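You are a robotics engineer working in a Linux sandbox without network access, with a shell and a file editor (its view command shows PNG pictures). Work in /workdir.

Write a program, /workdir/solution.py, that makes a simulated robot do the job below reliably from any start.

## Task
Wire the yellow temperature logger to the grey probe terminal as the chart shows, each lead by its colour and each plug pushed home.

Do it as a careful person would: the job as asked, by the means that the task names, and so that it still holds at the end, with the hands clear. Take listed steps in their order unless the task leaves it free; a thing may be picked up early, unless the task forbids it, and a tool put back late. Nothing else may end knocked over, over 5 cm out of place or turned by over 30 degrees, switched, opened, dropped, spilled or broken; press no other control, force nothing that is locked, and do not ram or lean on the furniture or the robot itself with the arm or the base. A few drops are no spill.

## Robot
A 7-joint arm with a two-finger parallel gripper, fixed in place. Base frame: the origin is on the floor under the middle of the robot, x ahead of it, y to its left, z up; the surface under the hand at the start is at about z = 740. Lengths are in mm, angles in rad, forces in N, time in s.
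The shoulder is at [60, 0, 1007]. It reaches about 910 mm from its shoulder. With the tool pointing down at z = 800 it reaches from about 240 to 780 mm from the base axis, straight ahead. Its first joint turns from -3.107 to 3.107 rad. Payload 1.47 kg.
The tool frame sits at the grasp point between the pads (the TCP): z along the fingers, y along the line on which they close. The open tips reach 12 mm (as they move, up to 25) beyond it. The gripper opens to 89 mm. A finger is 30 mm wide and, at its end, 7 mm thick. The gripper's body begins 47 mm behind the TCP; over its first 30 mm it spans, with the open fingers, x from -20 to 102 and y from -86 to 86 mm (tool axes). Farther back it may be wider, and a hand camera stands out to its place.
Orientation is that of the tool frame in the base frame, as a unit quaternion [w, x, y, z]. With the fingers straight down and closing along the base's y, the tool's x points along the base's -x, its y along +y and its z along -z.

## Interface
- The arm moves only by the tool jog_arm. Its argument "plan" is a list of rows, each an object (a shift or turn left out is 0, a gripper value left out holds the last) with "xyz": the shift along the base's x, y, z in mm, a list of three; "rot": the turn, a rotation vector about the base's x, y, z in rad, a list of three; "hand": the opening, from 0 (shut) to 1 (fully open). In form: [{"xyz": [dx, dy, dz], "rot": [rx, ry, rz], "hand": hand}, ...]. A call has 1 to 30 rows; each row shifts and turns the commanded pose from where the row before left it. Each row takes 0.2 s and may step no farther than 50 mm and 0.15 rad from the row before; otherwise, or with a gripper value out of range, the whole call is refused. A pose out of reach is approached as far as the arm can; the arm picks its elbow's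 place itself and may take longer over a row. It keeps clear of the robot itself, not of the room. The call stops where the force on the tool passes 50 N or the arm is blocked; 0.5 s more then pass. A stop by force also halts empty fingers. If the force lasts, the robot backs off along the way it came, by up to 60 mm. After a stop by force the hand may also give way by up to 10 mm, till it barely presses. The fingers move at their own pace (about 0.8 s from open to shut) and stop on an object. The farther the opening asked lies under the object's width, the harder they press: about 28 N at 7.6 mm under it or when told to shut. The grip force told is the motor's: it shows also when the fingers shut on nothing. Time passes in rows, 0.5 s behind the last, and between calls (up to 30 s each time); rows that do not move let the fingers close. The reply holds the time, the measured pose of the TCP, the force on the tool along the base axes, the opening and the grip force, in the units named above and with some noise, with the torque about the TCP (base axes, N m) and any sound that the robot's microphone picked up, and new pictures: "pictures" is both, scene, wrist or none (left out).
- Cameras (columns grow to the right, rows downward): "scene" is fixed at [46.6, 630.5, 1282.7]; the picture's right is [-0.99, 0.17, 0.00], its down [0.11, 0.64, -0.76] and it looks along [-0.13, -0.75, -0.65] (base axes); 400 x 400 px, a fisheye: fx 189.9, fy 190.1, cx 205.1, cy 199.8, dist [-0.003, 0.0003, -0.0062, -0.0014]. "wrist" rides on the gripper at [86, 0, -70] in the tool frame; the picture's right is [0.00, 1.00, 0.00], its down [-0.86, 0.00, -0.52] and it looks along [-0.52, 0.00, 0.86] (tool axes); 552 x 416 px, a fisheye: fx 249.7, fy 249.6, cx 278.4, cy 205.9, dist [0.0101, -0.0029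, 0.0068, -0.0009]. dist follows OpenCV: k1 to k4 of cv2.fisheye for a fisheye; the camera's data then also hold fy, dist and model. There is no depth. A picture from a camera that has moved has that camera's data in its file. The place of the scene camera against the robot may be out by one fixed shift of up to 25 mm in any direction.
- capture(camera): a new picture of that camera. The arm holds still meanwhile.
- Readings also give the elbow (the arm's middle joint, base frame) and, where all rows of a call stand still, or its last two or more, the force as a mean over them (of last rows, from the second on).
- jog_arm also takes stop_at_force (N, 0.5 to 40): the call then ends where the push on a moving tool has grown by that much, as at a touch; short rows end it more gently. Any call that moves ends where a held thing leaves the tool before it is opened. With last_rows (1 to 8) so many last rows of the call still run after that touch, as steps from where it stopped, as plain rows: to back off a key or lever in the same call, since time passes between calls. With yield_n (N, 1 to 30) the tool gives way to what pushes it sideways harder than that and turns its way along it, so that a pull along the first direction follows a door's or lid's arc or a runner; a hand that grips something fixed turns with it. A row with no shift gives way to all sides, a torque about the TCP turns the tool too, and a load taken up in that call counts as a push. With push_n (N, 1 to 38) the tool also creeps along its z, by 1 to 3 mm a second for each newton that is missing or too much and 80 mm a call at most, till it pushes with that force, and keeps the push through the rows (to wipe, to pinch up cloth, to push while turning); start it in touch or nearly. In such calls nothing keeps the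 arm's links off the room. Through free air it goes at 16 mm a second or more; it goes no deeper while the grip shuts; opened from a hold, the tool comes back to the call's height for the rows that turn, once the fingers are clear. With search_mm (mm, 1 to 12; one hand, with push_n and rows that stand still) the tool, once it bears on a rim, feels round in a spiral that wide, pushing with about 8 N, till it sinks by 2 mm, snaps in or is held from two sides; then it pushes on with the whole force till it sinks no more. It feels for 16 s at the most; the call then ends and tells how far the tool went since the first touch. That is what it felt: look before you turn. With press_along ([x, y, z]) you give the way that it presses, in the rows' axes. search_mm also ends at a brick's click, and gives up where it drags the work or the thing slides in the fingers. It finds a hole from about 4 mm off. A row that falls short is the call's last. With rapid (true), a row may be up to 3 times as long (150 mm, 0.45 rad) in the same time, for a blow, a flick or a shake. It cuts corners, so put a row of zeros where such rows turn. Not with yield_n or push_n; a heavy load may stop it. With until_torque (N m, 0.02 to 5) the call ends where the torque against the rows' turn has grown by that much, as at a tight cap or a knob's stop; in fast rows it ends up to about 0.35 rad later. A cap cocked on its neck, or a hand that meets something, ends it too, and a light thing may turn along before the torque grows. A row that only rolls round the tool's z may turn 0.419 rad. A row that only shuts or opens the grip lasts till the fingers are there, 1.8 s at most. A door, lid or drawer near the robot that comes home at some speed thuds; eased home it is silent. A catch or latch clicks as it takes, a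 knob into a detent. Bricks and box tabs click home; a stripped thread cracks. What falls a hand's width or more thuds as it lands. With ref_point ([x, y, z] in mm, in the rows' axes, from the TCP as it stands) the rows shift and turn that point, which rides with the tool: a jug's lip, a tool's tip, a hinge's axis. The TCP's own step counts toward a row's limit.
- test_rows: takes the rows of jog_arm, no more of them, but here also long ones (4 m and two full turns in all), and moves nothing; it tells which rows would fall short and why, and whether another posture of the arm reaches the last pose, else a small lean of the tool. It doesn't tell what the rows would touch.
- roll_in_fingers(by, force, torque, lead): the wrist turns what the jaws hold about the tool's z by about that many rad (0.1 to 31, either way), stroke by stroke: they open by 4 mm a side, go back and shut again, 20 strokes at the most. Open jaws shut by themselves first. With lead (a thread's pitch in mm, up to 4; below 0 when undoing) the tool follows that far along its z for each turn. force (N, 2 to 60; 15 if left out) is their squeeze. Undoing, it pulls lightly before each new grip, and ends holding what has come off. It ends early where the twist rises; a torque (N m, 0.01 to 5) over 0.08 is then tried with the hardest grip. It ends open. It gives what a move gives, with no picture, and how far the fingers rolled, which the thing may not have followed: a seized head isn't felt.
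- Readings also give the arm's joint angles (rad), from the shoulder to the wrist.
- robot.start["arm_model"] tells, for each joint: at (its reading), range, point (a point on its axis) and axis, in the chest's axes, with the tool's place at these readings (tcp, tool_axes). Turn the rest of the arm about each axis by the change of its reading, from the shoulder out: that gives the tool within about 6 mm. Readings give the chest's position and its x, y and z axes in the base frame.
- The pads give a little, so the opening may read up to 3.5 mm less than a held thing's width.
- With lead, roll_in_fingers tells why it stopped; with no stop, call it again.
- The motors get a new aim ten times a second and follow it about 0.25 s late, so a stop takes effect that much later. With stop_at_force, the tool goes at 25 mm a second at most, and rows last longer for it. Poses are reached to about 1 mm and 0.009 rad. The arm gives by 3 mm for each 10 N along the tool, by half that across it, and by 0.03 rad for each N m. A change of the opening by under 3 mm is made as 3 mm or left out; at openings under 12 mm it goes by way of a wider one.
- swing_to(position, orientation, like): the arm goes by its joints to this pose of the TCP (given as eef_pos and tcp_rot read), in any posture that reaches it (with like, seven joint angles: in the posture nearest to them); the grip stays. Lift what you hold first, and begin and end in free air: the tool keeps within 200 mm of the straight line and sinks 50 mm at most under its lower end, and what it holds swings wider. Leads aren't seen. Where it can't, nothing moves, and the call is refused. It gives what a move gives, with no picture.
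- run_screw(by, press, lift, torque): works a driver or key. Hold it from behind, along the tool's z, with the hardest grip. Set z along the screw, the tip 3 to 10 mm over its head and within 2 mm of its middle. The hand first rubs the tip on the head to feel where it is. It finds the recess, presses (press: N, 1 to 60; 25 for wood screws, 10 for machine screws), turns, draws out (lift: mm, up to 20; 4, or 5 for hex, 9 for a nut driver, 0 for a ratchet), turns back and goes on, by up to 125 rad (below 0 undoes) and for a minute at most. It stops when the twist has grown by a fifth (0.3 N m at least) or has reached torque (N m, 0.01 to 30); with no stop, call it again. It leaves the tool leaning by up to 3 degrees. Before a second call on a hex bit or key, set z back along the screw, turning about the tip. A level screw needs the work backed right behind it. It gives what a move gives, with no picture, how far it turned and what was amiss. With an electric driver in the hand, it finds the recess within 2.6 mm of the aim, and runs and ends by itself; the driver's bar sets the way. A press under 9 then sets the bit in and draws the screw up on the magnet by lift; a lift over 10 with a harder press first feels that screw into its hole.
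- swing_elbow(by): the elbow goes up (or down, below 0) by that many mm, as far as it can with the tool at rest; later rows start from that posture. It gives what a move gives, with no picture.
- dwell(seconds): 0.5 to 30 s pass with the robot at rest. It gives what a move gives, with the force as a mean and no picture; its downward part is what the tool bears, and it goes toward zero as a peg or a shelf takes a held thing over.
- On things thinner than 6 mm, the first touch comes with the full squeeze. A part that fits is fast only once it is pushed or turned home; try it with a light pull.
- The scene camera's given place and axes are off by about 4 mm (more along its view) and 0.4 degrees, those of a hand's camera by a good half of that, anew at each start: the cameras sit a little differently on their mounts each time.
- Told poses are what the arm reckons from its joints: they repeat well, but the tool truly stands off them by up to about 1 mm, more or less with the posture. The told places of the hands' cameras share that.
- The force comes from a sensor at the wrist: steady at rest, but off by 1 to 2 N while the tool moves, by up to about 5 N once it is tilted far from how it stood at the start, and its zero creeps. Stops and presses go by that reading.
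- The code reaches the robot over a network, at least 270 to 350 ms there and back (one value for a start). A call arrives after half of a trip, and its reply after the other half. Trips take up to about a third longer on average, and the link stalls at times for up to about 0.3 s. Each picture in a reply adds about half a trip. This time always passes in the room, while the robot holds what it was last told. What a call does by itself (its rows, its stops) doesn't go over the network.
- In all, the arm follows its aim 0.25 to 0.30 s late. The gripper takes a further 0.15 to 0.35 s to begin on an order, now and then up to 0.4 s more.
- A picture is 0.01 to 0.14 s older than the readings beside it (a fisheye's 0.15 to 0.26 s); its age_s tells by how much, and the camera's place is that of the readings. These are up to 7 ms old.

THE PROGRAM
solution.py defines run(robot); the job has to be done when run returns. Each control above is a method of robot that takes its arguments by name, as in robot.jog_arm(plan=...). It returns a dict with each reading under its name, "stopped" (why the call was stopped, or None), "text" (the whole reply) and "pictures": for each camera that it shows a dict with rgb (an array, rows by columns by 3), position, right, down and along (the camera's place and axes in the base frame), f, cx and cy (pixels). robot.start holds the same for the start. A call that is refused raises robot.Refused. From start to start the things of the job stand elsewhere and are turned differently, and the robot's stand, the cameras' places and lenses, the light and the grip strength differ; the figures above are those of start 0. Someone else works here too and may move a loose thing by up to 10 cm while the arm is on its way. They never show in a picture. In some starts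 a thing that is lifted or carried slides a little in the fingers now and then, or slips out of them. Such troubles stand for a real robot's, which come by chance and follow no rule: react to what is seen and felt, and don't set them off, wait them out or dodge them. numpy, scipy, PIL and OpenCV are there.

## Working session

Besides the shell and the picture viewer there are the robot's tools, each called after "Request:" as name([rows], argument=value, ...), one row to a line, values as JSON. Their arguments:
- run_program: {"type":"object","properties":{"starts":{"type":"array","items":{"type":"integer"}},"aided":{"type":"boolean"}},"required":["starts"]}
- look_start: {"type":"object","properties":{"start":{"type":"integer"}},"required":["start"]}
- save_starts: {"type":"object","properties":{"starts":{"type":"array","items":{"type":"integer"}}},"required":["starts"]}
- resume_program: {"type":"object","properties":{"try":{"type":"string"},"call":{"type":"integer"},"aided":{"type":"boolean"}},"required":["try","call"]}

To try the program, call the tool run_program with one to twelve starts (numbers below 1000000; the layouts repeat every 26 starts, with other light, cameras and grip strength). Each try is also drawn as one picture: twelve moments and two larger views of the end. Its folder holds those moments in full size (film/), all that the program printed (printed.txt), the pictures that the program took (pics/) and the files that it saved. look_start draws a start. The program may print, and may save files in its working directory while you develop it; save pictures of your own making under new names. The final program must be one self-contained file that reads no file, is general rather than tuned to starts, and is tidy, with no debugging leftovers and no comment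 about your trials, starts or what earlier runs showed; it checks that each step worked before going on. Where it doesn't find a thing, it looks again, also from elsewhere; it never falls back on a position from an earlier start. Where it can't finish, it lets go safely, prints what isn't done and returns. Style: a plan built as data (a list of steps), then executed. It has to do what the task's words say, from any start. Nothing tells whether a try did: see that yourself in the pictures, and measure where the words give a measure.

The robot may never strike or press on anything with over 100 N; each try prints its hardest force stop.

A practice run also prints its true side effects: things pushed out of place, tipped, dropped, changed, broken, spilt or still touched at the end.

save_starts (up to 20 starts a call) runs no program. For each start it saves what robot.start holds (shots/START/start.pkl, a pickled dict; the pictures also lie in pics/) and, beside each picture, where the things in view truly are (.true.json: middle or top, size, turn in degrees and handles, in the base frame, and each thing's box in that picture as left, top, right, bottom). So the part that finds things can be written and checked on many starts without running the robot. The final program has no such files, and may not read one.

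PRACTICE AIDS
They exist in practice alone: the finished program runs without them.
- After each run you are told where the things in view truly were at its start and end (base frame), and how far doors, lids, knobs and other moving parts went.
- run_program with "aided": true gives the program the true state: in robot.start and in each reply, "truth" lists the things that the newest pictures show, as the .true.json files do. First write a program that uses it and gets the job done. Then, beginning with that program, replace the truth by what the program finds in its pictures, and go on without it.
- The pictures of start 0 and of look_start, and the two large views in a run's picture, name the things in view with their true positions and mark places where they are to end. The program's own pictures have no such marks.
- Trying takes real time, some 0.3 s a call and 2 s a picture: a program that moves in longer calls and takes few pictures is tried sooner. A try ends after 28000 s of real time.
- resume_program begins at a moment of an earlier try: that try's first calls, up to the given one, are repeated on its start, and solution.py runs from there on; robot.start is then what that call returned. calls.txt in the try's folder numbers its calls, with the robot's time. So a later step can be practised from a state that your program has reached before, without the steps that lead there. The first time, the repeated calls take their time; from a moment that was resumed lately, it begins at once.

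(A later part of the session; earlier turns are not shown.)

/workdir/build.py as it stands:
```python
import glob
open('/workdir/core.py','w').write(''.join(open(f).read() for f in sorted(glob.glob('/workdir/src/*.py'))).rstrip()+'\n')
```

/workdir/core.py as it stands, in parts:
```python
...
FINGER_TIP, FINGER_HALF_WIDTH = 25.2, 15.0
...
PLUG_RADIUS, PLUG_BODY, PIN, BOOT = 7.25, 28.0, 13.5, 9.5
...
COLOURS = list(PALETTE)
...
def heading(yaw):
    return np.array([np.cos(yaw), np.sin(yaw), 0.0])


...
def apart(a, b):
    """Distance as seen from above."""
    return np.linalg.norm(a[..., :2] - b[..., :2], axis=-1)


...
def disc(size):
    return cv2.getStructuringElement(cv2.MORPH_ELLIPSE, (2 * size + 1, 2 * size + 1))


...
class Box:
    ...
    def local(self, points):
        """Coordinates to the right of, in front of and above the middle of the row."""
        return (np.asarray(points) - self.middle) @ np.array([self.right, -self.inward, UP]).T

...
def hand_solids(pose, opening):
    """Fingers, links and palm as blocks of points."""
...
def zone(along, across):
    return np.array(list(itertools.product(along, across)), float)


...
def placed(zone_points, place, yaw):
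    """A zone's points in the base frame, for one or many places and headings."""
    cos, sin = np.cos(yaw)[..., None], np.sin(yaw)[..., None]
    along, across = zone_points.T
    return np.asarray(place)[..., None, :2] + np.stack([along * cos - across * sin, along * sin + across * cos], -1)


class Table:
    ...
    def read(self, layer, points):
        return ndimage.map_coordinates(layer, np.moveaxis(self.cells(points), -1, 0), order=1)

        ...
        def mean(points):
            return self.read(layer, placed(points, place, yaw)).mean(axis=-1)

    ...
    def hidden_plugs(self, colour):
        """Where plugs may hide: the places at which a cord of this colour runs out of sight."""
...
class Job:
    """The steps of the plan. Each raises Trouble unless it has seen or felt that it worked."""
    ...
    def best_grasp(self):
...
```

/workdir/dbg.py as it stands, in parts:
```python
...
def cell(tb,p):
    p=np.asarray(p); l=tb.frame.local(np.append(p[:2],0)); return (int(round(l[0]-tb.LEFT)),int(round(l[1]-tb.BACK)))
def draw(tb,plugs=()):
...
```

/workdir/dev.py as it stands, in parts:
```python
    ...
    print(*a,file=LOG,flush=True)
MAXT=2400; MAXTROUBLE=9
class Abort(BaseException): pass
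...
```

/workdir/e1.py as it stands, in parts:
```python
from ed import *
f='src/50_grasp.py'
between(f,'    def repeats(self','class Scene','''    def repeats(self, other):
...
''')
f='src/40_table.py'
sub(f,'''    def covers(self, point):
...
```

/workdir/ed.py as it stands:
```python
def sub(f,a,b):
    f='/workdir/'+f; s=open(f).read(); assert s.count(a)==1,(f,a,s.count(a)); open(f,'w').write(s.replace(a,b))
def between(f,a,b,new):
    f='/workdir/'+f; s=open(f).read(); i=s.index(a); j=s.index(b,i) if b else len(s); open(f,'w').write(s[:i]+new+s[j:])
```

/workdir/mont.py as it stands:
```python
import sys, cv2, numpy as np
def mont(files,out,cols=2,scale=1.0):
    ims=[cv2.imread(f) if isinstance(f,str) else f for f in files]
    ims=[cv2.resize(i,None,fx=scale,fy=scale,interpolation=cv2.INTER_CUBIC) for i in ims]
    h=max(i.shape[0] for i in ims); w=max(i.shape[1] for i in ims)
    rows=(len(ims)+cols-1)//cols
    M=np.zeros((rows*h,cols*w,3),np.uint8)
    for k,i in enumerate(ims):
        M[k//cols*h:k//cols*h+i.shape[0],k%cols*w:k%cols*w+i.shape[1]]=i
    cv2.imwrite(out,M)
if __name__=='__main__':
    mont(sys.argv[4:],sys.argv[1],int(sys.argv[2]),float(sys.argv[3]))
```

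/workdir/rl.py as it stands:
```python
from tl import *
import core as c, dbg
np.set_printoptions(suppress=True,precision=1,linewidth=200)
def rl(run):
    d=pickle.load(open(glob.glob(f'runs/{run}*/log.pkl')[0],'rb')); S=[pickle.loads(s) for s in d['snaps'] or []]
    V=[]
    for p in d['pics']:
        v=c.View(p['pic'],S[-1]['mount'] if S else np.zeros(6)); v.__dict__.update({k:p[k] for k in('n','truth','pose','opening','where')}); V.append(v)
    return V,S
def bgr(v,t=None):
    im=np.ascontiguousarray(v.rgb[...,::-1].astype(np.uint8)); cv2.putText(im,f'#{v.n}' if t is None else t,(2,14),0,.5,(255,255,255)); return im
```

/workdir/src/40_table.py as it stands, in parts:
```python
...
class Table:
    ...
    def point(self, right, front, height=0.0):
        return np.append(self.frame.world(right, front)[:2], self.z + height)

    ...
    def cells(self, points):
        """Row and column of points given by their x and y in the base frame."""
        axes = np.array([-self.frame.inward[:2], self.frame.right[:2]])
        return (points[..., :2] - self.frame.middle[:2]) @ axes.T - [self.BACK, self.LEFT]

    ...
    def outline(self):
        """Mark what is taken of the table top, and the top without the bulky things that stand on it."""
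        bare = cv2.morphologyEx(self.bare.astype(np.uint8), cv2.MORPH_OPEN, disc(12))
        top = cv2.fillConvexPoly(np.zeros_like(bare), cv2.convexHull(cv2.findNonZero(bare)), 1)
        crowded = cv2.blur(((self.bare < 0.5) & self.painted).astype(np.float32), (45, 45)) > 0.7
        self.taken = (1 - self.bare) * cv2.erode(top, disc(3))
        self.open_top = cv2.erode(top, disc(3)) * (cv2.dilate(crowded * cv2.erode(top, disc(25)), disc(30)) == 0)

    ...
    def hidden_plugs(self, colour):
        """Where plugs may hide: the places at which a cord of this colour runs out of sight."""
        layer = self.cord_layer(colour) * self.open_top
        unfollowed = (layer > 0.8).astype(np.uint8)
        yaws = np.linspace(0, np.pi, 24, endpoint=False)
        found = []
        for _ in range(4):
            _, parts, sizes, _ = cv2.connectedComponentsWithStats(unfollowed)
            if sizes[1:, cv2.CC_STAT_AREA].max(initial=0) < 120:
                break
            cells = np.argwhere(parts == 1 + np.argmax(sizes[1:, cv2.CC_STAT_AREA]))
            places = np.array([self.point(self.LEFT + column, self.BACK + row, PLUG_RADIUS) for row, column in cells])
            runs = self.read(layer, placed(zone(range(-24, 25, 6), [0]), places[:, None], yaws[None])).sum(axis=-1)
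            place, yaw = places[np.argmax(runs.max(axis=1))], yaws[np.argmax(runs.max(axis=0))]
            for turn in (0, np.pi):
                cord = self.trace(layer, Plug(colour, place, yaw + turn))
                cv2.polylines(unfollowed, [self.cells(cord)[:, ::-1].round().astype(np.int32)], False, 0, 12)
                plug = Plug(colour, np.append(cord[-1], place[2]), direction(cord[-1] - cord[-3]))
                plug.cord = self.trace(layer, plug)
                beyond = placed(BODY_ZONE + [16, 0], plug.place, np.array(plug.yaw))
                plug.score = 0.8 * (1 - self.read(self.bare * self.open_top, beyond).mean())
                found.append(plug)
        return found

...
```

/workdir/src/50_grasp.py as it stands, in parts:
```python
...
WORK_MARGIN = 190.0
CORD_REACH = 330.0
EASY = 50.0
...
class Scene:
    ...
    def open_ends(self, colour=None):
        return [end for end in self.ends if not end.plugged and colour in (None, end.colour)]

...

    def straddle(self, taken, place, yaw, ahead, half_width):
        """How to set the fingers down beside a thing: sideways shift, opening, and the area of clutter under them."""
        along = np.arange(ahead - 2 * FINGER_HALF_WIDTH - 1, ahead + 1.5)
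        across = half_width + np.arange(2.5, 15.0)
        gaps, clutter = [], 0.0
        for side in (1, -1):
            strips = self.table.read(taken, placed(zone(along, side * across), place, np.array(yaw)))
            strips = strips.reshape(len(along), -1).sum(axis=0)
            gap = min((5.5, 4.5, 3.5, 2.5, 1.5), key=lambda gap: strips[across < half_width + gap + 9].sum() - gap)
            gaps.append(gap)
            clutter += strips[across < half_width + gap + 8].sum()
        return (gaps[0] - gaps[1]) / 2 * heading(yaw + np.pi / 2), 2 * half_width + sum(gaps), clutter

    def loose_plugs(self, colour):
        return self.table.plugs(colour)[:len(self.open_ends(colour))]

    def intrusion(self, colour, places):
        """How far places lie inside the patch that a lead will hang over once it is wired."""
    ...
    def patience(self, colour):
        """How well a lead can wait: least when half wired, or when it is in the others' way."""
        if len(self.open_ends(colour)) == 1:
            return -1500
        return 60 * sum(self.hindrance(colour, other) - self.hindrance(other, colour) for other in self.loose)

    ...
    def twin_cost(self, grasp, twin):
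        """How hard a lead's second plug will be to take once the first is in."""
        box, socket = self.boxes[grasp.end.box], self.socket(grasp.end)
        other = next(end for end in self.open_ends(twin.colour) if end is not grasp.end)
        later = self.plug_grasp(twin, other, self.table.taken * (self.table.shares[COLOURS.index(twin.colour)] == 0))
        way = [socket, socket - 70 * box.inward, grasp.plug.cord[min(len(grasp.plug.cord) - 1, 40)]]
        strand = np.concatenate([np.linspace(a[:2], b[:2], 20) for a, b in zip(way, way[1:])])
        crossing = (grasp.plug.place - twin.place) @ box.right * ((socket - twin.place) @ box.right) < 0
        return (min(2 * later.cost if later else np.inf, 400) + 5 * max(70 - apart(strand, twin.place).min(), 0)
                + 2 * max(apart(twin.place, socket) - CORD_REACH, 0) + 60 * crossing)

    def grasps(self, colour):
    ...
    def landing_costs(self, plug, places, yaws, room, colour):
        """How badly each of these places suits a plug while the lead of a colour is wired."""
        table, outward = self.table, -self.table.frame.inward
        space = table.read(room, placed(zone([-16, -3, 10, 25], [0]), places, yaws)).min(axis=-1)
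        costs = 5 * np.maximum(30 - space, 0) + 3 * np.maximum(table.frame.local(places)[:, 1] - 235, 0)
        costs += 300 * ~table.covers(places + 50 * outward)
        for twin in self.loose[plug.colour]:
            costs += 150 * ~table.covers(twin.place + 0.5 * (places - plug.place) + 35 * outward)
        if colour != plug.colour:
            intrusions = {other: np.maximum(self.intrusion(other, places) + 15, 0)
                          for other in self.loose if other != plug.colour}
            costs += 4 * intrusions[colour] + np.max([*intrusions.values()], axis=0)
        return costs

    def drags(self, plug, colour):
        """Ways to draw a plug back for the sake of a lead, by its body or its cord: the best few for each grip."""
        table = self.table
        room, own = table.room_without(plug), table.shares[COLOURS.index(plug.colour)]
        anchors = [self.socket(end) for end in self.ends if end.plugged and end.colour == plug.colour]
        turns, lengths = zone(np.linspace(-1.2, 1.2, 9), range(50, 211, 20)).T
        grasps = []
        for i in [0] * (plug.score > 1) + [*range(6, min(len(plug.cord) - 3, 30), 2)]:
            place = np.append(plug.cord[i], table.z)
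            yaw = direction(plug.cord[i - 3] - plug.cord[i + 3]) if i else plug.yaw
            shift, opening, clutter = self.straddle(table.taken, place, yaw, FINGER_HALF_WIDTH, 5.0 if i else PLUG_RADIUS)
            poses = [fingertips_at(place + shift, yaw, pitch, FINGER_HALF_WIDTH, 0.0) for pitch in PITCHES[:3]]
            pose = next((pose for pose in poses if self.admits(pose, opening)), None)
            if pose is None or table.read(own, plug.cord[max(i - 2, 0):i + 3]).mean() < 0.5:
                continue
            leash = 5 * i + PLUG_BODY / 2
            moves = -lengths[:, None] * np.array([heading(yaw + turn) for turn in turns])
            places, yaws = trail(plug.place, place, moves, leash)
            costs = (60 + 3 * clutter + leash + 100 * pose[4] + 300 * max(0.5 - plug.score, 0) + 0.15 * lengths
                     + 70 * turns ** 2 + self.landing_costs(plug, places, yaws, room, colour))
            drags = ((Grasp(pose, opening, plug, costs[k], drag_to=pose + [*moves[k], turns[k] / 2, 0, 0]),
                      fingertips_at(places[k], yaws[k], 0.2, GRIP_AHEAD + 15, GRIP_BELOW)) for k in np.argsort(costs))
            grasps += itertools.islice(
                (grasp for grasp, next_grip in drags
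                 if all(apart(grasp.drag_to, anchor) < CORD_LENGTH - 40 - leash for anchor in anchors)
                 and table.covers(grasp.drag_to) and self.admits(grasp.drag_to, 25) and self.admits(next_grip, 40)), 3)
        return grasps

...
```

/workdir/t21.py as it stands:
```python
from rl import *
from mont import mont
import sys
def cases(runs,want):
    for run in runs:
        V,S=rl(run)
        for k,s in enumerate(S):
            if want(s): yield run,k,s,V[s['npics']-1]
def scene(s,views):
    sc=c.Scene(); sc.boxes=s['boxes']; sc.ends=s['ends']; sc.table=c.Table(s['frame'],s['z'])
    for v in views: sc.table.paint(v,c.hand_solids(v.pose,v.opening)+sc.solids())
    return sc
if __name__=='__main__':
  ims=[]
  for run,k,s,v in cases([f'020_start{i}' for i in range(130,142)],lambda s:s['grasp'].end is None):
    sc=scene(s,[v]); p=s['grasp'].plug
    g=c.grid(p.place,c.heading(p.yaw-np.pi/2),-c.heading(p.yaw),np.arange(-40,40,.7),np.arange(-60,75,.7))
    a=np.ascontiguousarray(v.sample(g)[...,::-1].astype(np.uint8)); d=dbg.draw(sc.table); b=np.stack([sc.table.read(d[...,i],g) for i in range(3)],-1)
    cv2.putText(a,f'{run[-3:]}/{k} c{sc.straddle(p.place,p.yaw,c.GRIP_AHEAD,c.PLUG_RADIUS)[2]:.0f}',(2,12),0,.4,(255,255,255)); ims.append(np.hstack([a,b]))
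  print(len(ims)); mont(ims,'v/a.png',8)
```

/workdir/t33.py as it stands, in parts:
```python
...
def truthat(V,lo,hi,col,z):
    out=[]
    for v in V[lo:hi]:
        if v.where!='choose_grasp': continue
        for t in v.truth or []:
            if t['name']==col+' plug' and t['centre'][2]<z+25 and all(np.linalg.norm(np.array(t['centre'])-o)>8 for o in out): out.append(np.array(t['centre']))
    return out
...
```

```bash
cd /workdir && cat > e2.py <<'EOF'
from ed import *
f='src/50_grasp.py'
between(f,'    def straddle(self','    def loose_plugs','''    def straddle(self, taken, place, yaw, ahead, half_width):
        """How to set the fingers down beside a thing: sideways shift, opening, and the area of clutter under them."""
        along = np.arange(ahead - 2 * FINGER_HALF_WIDTH - 3, ahead + 3.5)
        across = np.arange(2.5, 18.0)
        gaps, clutter = [], 0.0
        for side in (1, -1):
            strips = self.table.read(taken, placed(zone(along, side * (half_width + across)), place, np.array(yaw)))
            strips = strips.reshape(len(along), -1).sum(axis=0)
            under = {gap: strips @ np.clip((gap + 13 - across) / 5, 0, 1) for gap in (5.5, 4.5, 3.5, 2.5, 1.5)}
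            gaps.append(min(under, key=lambda gap: under[gap] - gap))
            clutter += under[gaps[-1]]
        return (gaps[0] - gaps[1]) / 2 * heading(yaw + np.pi / 2), 2 * half_width + sum(gaps), clutter

''')
sub(f,'''        crossing = (grasp.plug.place - twin.place) @ box.right * ((socket - twin.place) @ box.right) < 0
        return (min(2 * later.cost if later else np.inf, 400) + 5 * max(70 - apart(strand, twin.place).min(), 0)
                + 2 * max(apart(twin.place, socket) - CORD_REACH, 0) + 60 * crossing)
''','''        spread = (socket - twin.place) @ box.right
        crossing = (grasp.plug.place - twin.place) @ box.right * spread < 0
        return (min(2 * later.cost if later else np.inf, 400) + 5 * max(70 - apart(strand, twin.place).min(), 0)
                + 2 * max(apart(twin.place, socket) - CORD_REACH, 0) + 80 * crossing + 0.7 * max(160 - abs(spread), 0))
''')
sub(f,'CORD_REACH = 330.0','CORD_REACH = 360.0')
sub(f,'''        for i in [0] * (plug.score > 1) + [*range(6, min(len(plug.cord) - 3, 30), 2)]:''','''        for i in ([0] if plug.score > 1 else []) + [*range(6, min(len(plug.cord) - 3, 44), 2)]:''')
sub(f,'''            costs = (60 + 3 * clutter + leash + 100 * pose[4] + 300 * max(0.5 - plug.score, 0) + 0.15 * lengths
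                     + 70 * turns ** 2 + self.landing_costs(plug, places, yaws, room, colour))
''','''            grip_cost = min(20 * clutter, 400) + clutter + 8 * max(21 - opening, 0) + 100 * pose[4] + leash
            costs = (60 + grip_cost + 300 * max(0.5 - plug.score, 0) + 0.15 * lengths + 70 * turns ** 2
                     + self.landing_costs(plug, places, yaws, room, colour))
''')
sub(f,'''CORD_LENGTH - 40 - leash for''','''CORD_LENGTH - leash for''')
EOF
python3 e2.py && python3 build.py && cat > t34.py <<'EOF'
"""t34.py run n:k ... : what the planner would now do at that moment"""
from t21 import *
import time
ims=[]
for a in sys.argv[1:]:
    r,n,k=a.split(':'); k=int(k); V,S=rl(f'{r}_start{n}'); s=S[k]
    if k==-1:
        g=s['grasp']
        if g.end: s['ends'][[str(e) for e in s['ends']].index(str(g.end))].plugged=True
        vs=[v for v in V[s['npics']:] if v.where=='choose_grasp'][:9]
    else: vs=[v for v in V[S[k-1]['npics'] if k else 0:s['npics']] if v.where=='choose_grasp']
    sc=scene(s,vs); sc.loose={k:sc.loose_plugs(k) for k in c.COLOURS if sc.open_ends(k)}; t1=time.time()
    j=c.Job.__new__(c.Job); j.scene=sc; j.tried=[]; g=j.best_grasp(); t2=time.time()
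    print(a,'%.1f'%(t2-t1),{k[:3]:int(sc.patience(k)) for k in sc.loose},g.plug.colour,round(g.cost),g.end and g.end.box,g.opening)
    im=dbg.draw(sc.table,sum(sc.loose.values(),[g.plug]))
    for q in c.hand_solids(g.pose,g.opening)[:2]: cv2.polylines(im,[cv2.convexHull(np.array([dbg.cell(sc.table,p) for p in q],np.int32))],True,(0,255,255),1)
    if g.drag_to is not None: cv2.arrowedLine(im,dbg.cell(sc.table,g.pose[:3]),dbg.cell(sc.table,g.drag_to[:3]),(0,255,255),1)
    x=int(np.clip(dbg.cell(sc.table,g.pose[:3])[0],220,800)); im=im[150:520,x-220:x+220].copy(); cv2.putText(im,a,(2,14),0,.5,(255,255,255)); ims.append(im)
mont(ims,'v/a.png',4)
EOF
python3 t34.py 023:150:15 023:150:19 023:148:4 023:148:8 022:145:19 022:148:-1 022:151:18 022:150:9
```

```text
023:150:15 0.2 {'ora': -180, 'bla': 180} orange 229 None 21.0
023:150:19 0.2 {'ora': -1500, 'bla': 180} orange 384 None 21.0
023:148:4 0.4 {'whi': -333, 'gre': 113, 'red': 322, 'ora': 209, 'bla': -312} black 75 logger 21.5
023:148:8 0.2 {'whi': -325, 'gre': 24, 'red': 209, 'ora': 91} white 294 None 21.0
022:145:19 0.5 {'blu': -1500} blue 190 None 21.0Traceback (most recent call last):
  File "/workdir/t34.py", line 13, in <module>
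    j=c.Job.__new__(c.Job); j.scene=sc; j.tried=[]; g=j.best_grasp(); t2=time.time()
                                                      ~~~~~~~~~~~~^^
  File "/workdir/core.py", line 1201, in best_grasp
    raise Trouble("no loose plug is in reach")
core.Trouble: no loose plug is in reach
```

View /workdir/v/a.png

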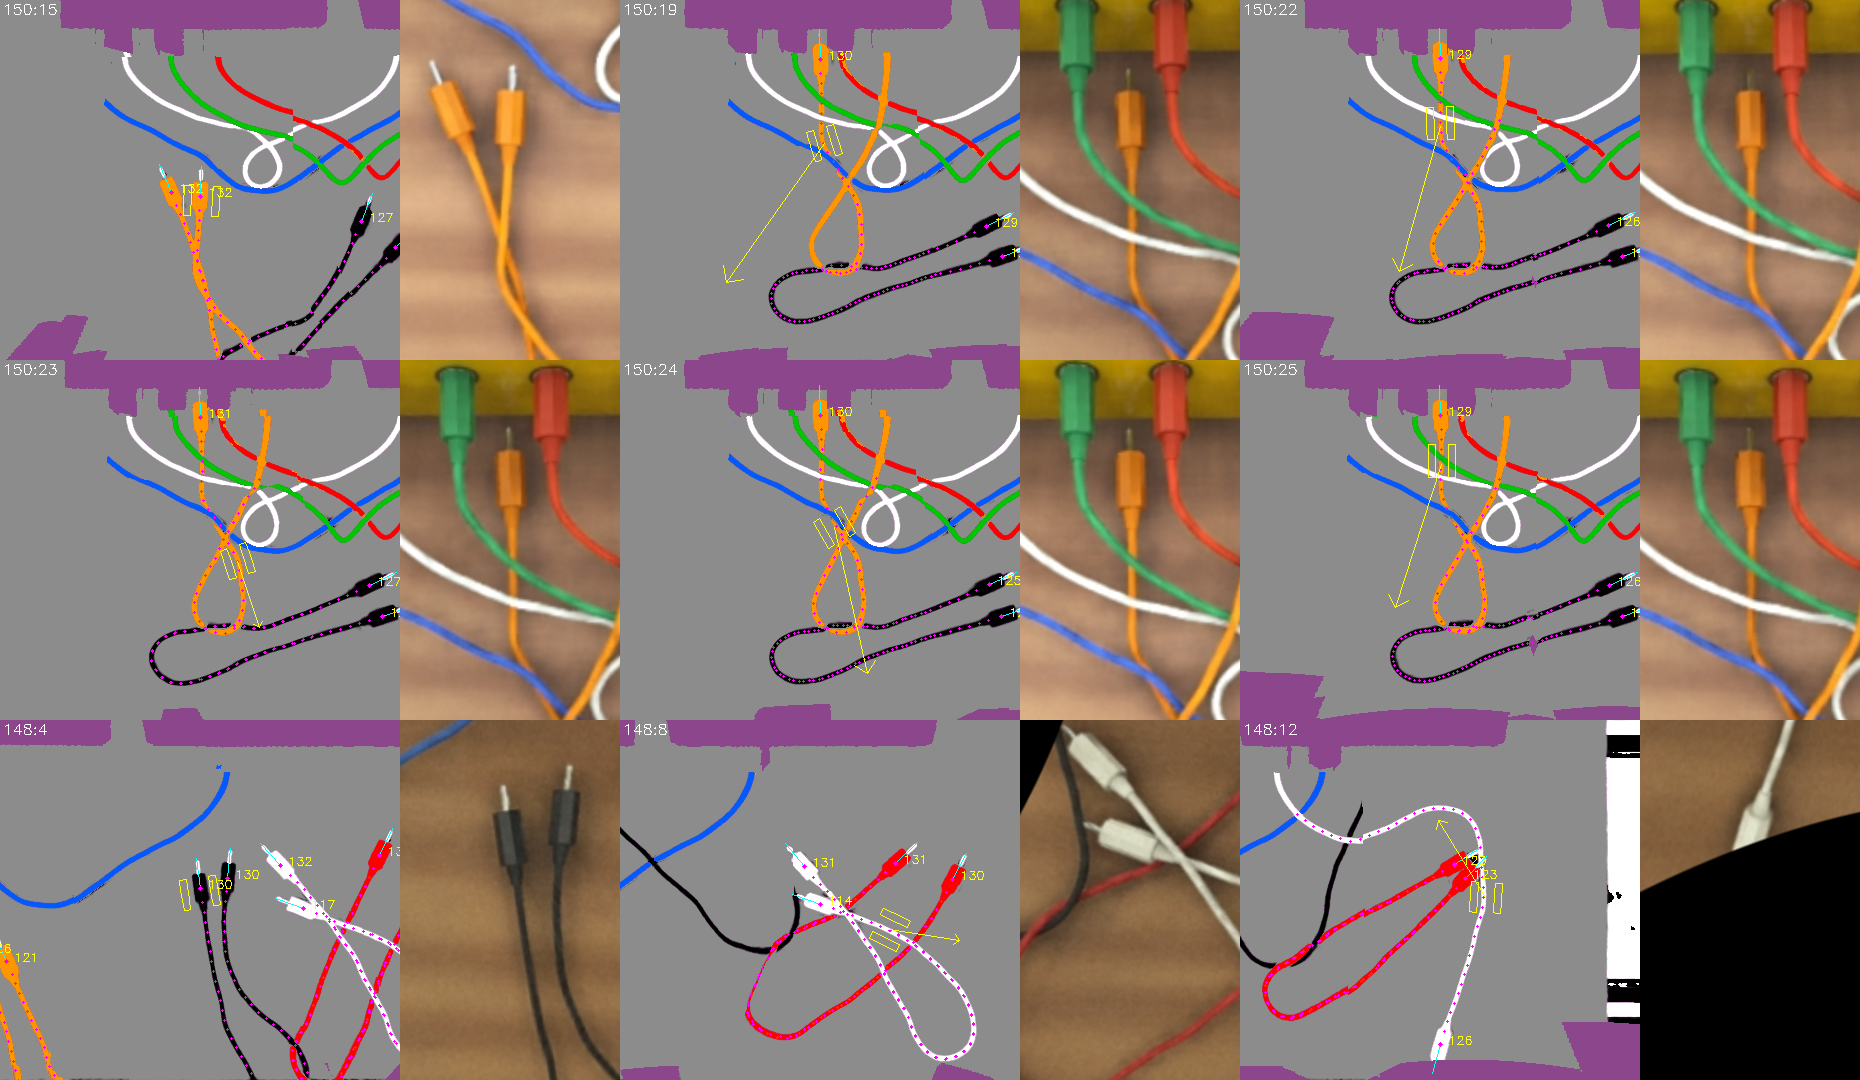

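```bash
cd /workdir && cat > t35.py <<'EOF'
from t21 import *
V,S=rl('022_start148'); s=S[-1]; g=s['grasp']
s['ends'][[str(e) for e in s['ends']].index(str(g.end))].plugged=True
vs=[v for v in V[s['npics']:] if v.where=='choose_grasp'][:9]
sc=scene(s,vs); H=sc.table.hidden_plugs('white'); print([(s['frame'].local(p.place)[:2],len(p.cord),round(p.score,2)) for p in H])
im=dbg.draw(sc.table,H); im[sc.table.open_top==0]//=2; cv2.imwrite('v/a.png',im[100:540])
EOF
python3 t35.py
```

```text
[(array([  52. , -134.8]), 28, np.float32(0.74)), (array([ -93. , -168.7]), 29, np.float32(0.8)), (array([  52. , -134.8]), 28, np.float32(0.74)), (array([ -93. , -168.7]), 29, np.float32(0.8)), (array([  52. , -134.8]), 28, np.float32(0.74)), (array([ -93. , -168.7]), 29, np.float32(0.8)), (array([  52. , -134.8]), 28, np.float32(0.74)), (array([ -93. , -168.7]), 29, np.float32(0.8))]
```

View /workdir/v/a.png

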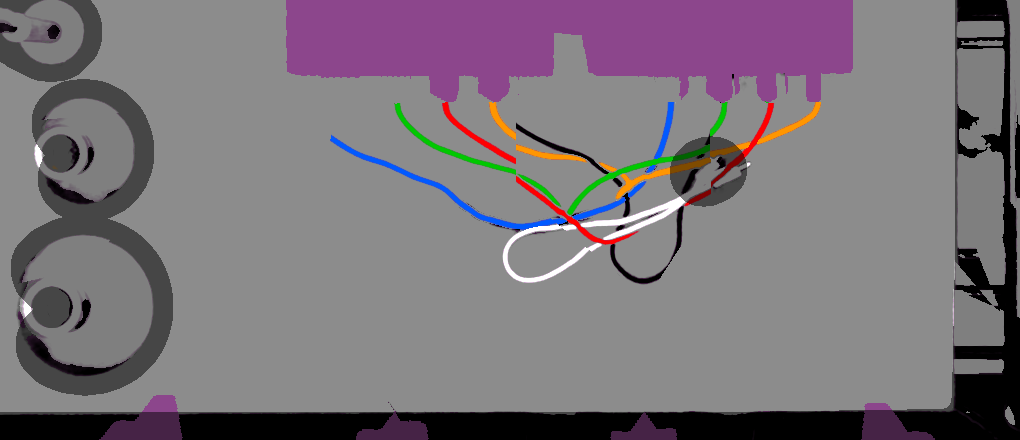

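```bash
cd /workdir && cat > e3.py <<'EOF'
from ed import *
f='src/40_table.py'
sub(f,"(45, 45)) > 0.7\n","(45, 45)) > 0.92\n")
sub(f,"disc(25)), disc(30)) == 0)","disc(25)), disc(38)) == 0)")
sub(f,'''        unfollowed = (layer > 0.8).astype(np.uint8)
''','''        unfollowed = (layer > 0.8).astype(np.uint8)
        unfollowed[:-self.BACK] = 0
''')
sub(f,'''            places = np.array([self.point(self.LEFT + column, self.BACK + row, PLUG_RADIUS) for row, column in cells])
''','''            unfollowed[tuple(cells.T)] = 0
            places = np.array([self.point(self.LEFT + column, self.BACK + row, PLUG_RADIUS) for row, column in cells])
''')
EOF
python3 e3.py && python3 build.py && python3 t34.py 023:150:15 023:150:19 023:148:4 023:148:8 022:145:19 022:148:-1 022:151:18 022:150:9
```

```text
023:150:15 0.2 {'ora': -180, 'bla': 180} orange 229 None 21.0
023:150:19 0.2 {'ora': -1500, 'bla': 180} orange 384 None 21.0
023:148:4 0.4 {'whi': -333, 'gre': 113, 'red': 322, 'ora': 209, 'bla': -312} black 75 logger 21.5
023:148:8 0.2 {'whi': -325, 'gre': 24, 'red': 209, 'ora': 91} white 294 None 21.0
022:145:19 0.5 {'blu': -1500} blue 190 None 21.0
022:148:-1 0.2 {'whi': 0} white 716 None 17.0
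022:151:18 0.2 {'whi': -1500, 'gre': 60} white 453 None 17.0
022:150:9 0.3 {'blu': -300, 'whi': 300} blue 339 None 21.0
```

View /workdir/v/a.png

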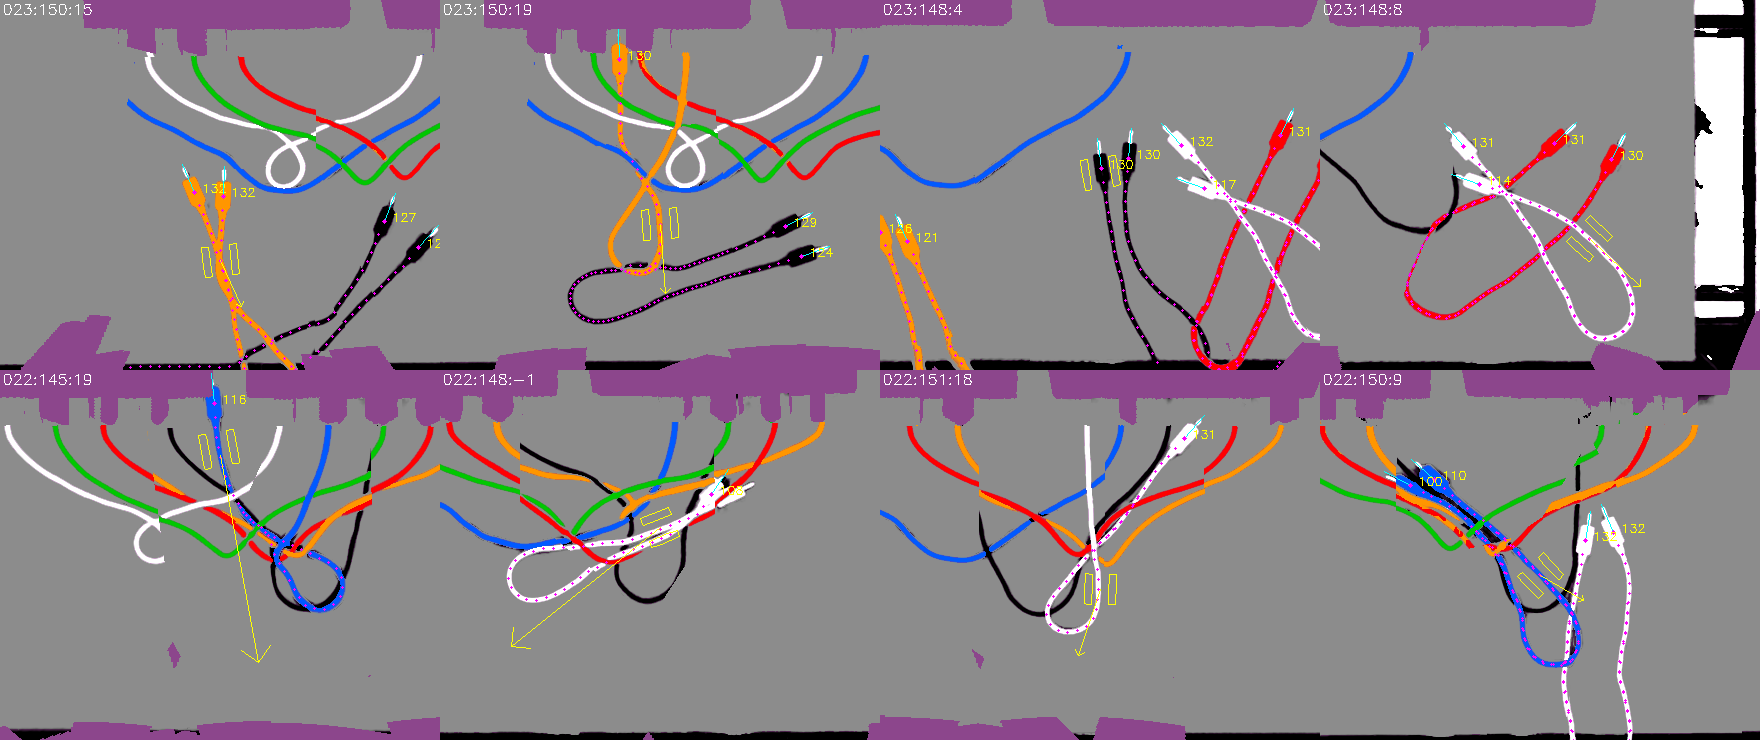

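```bash
cd /workdir && cat > e4.py <<'EOF'
from ed import *
f='src/50_grasp.py'
sub(f,"min(len(plug.cord) - 3, 44), 2)","min(len(plug.cord) - 3, 58), 2)")
sub(f,'''        if colour != plug.colour:
            intrusions = {other: np.maximum(self.intrusion(other, places) + 15, 0)
                          for other in self.loose if other != plug.colour}
            costs += 4 * intrusions[colour] + np.max([*intrusions.values()], axis=0)
        return costs
''','''        weights = {other: 5 if other == colour else 2 if other not in self.loose else colour != plug.colour
                   for other in COLOURS if other != plug.colour}
        return costs + np.max([weight * np.maximum(self.intrusion(other, places) + 15, 0)
                               for other, weight in weights.items()], axis=0)
''')
sub(f,'''            grip_cost = min(20 * clutter, 400) + clutter + 8 * max(21 - opening, 0) + 100 * pose[4] + leash
''','''            between = table.read(table.taken, placed(zone(range(-14, 15), range(-7, 8)), place, np.array(yaw))).mean()
            grip_cost = (min(20 * clutter, 400) + clutter + 8 * max(21 - opening, 0) + 100 * pose[4] + leash
                         + 300 * max(between - 0.5, 0) * (i > 0))
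''')
EOF
python3 e4.py && python3 build.py && python3 t34.py 023:150:15 023:150:19 023:148:8 022:148:-1 022:151:18 022:150:9 && sed -i 's/T=\[np.array(t\[.centre.\]) for v in vs for t in v.truth or \[\]/T=[np.array(t["centre"]) for v in vs for t in v.truth or []/' mv.py; sed -i 's/MAXTROUBLE=9/MAXTROUBLE=12/' dev.py
```

```text
023:150:15 0.2 {'ora': -180, 'bla': 180} orange 264 None 21.0
023:150:19 0.2 {'ora': -1500, 'bla': 180} orange 581 None 21.0
023:148:8 0.2 {'whi': -325, 'gre': 24, 'red': 209, 'ora': 91} white 294 None 21.0
022:148:-1 0.2 {'whi': 0} white 630 None 21.0
022:151:18 0.3 {'whi': -1500, 'gre': 60} white 639 None 17.0
022:150:9 0.4 {'blu': -300, 'whi': 300} blue 366 None 21.0
```

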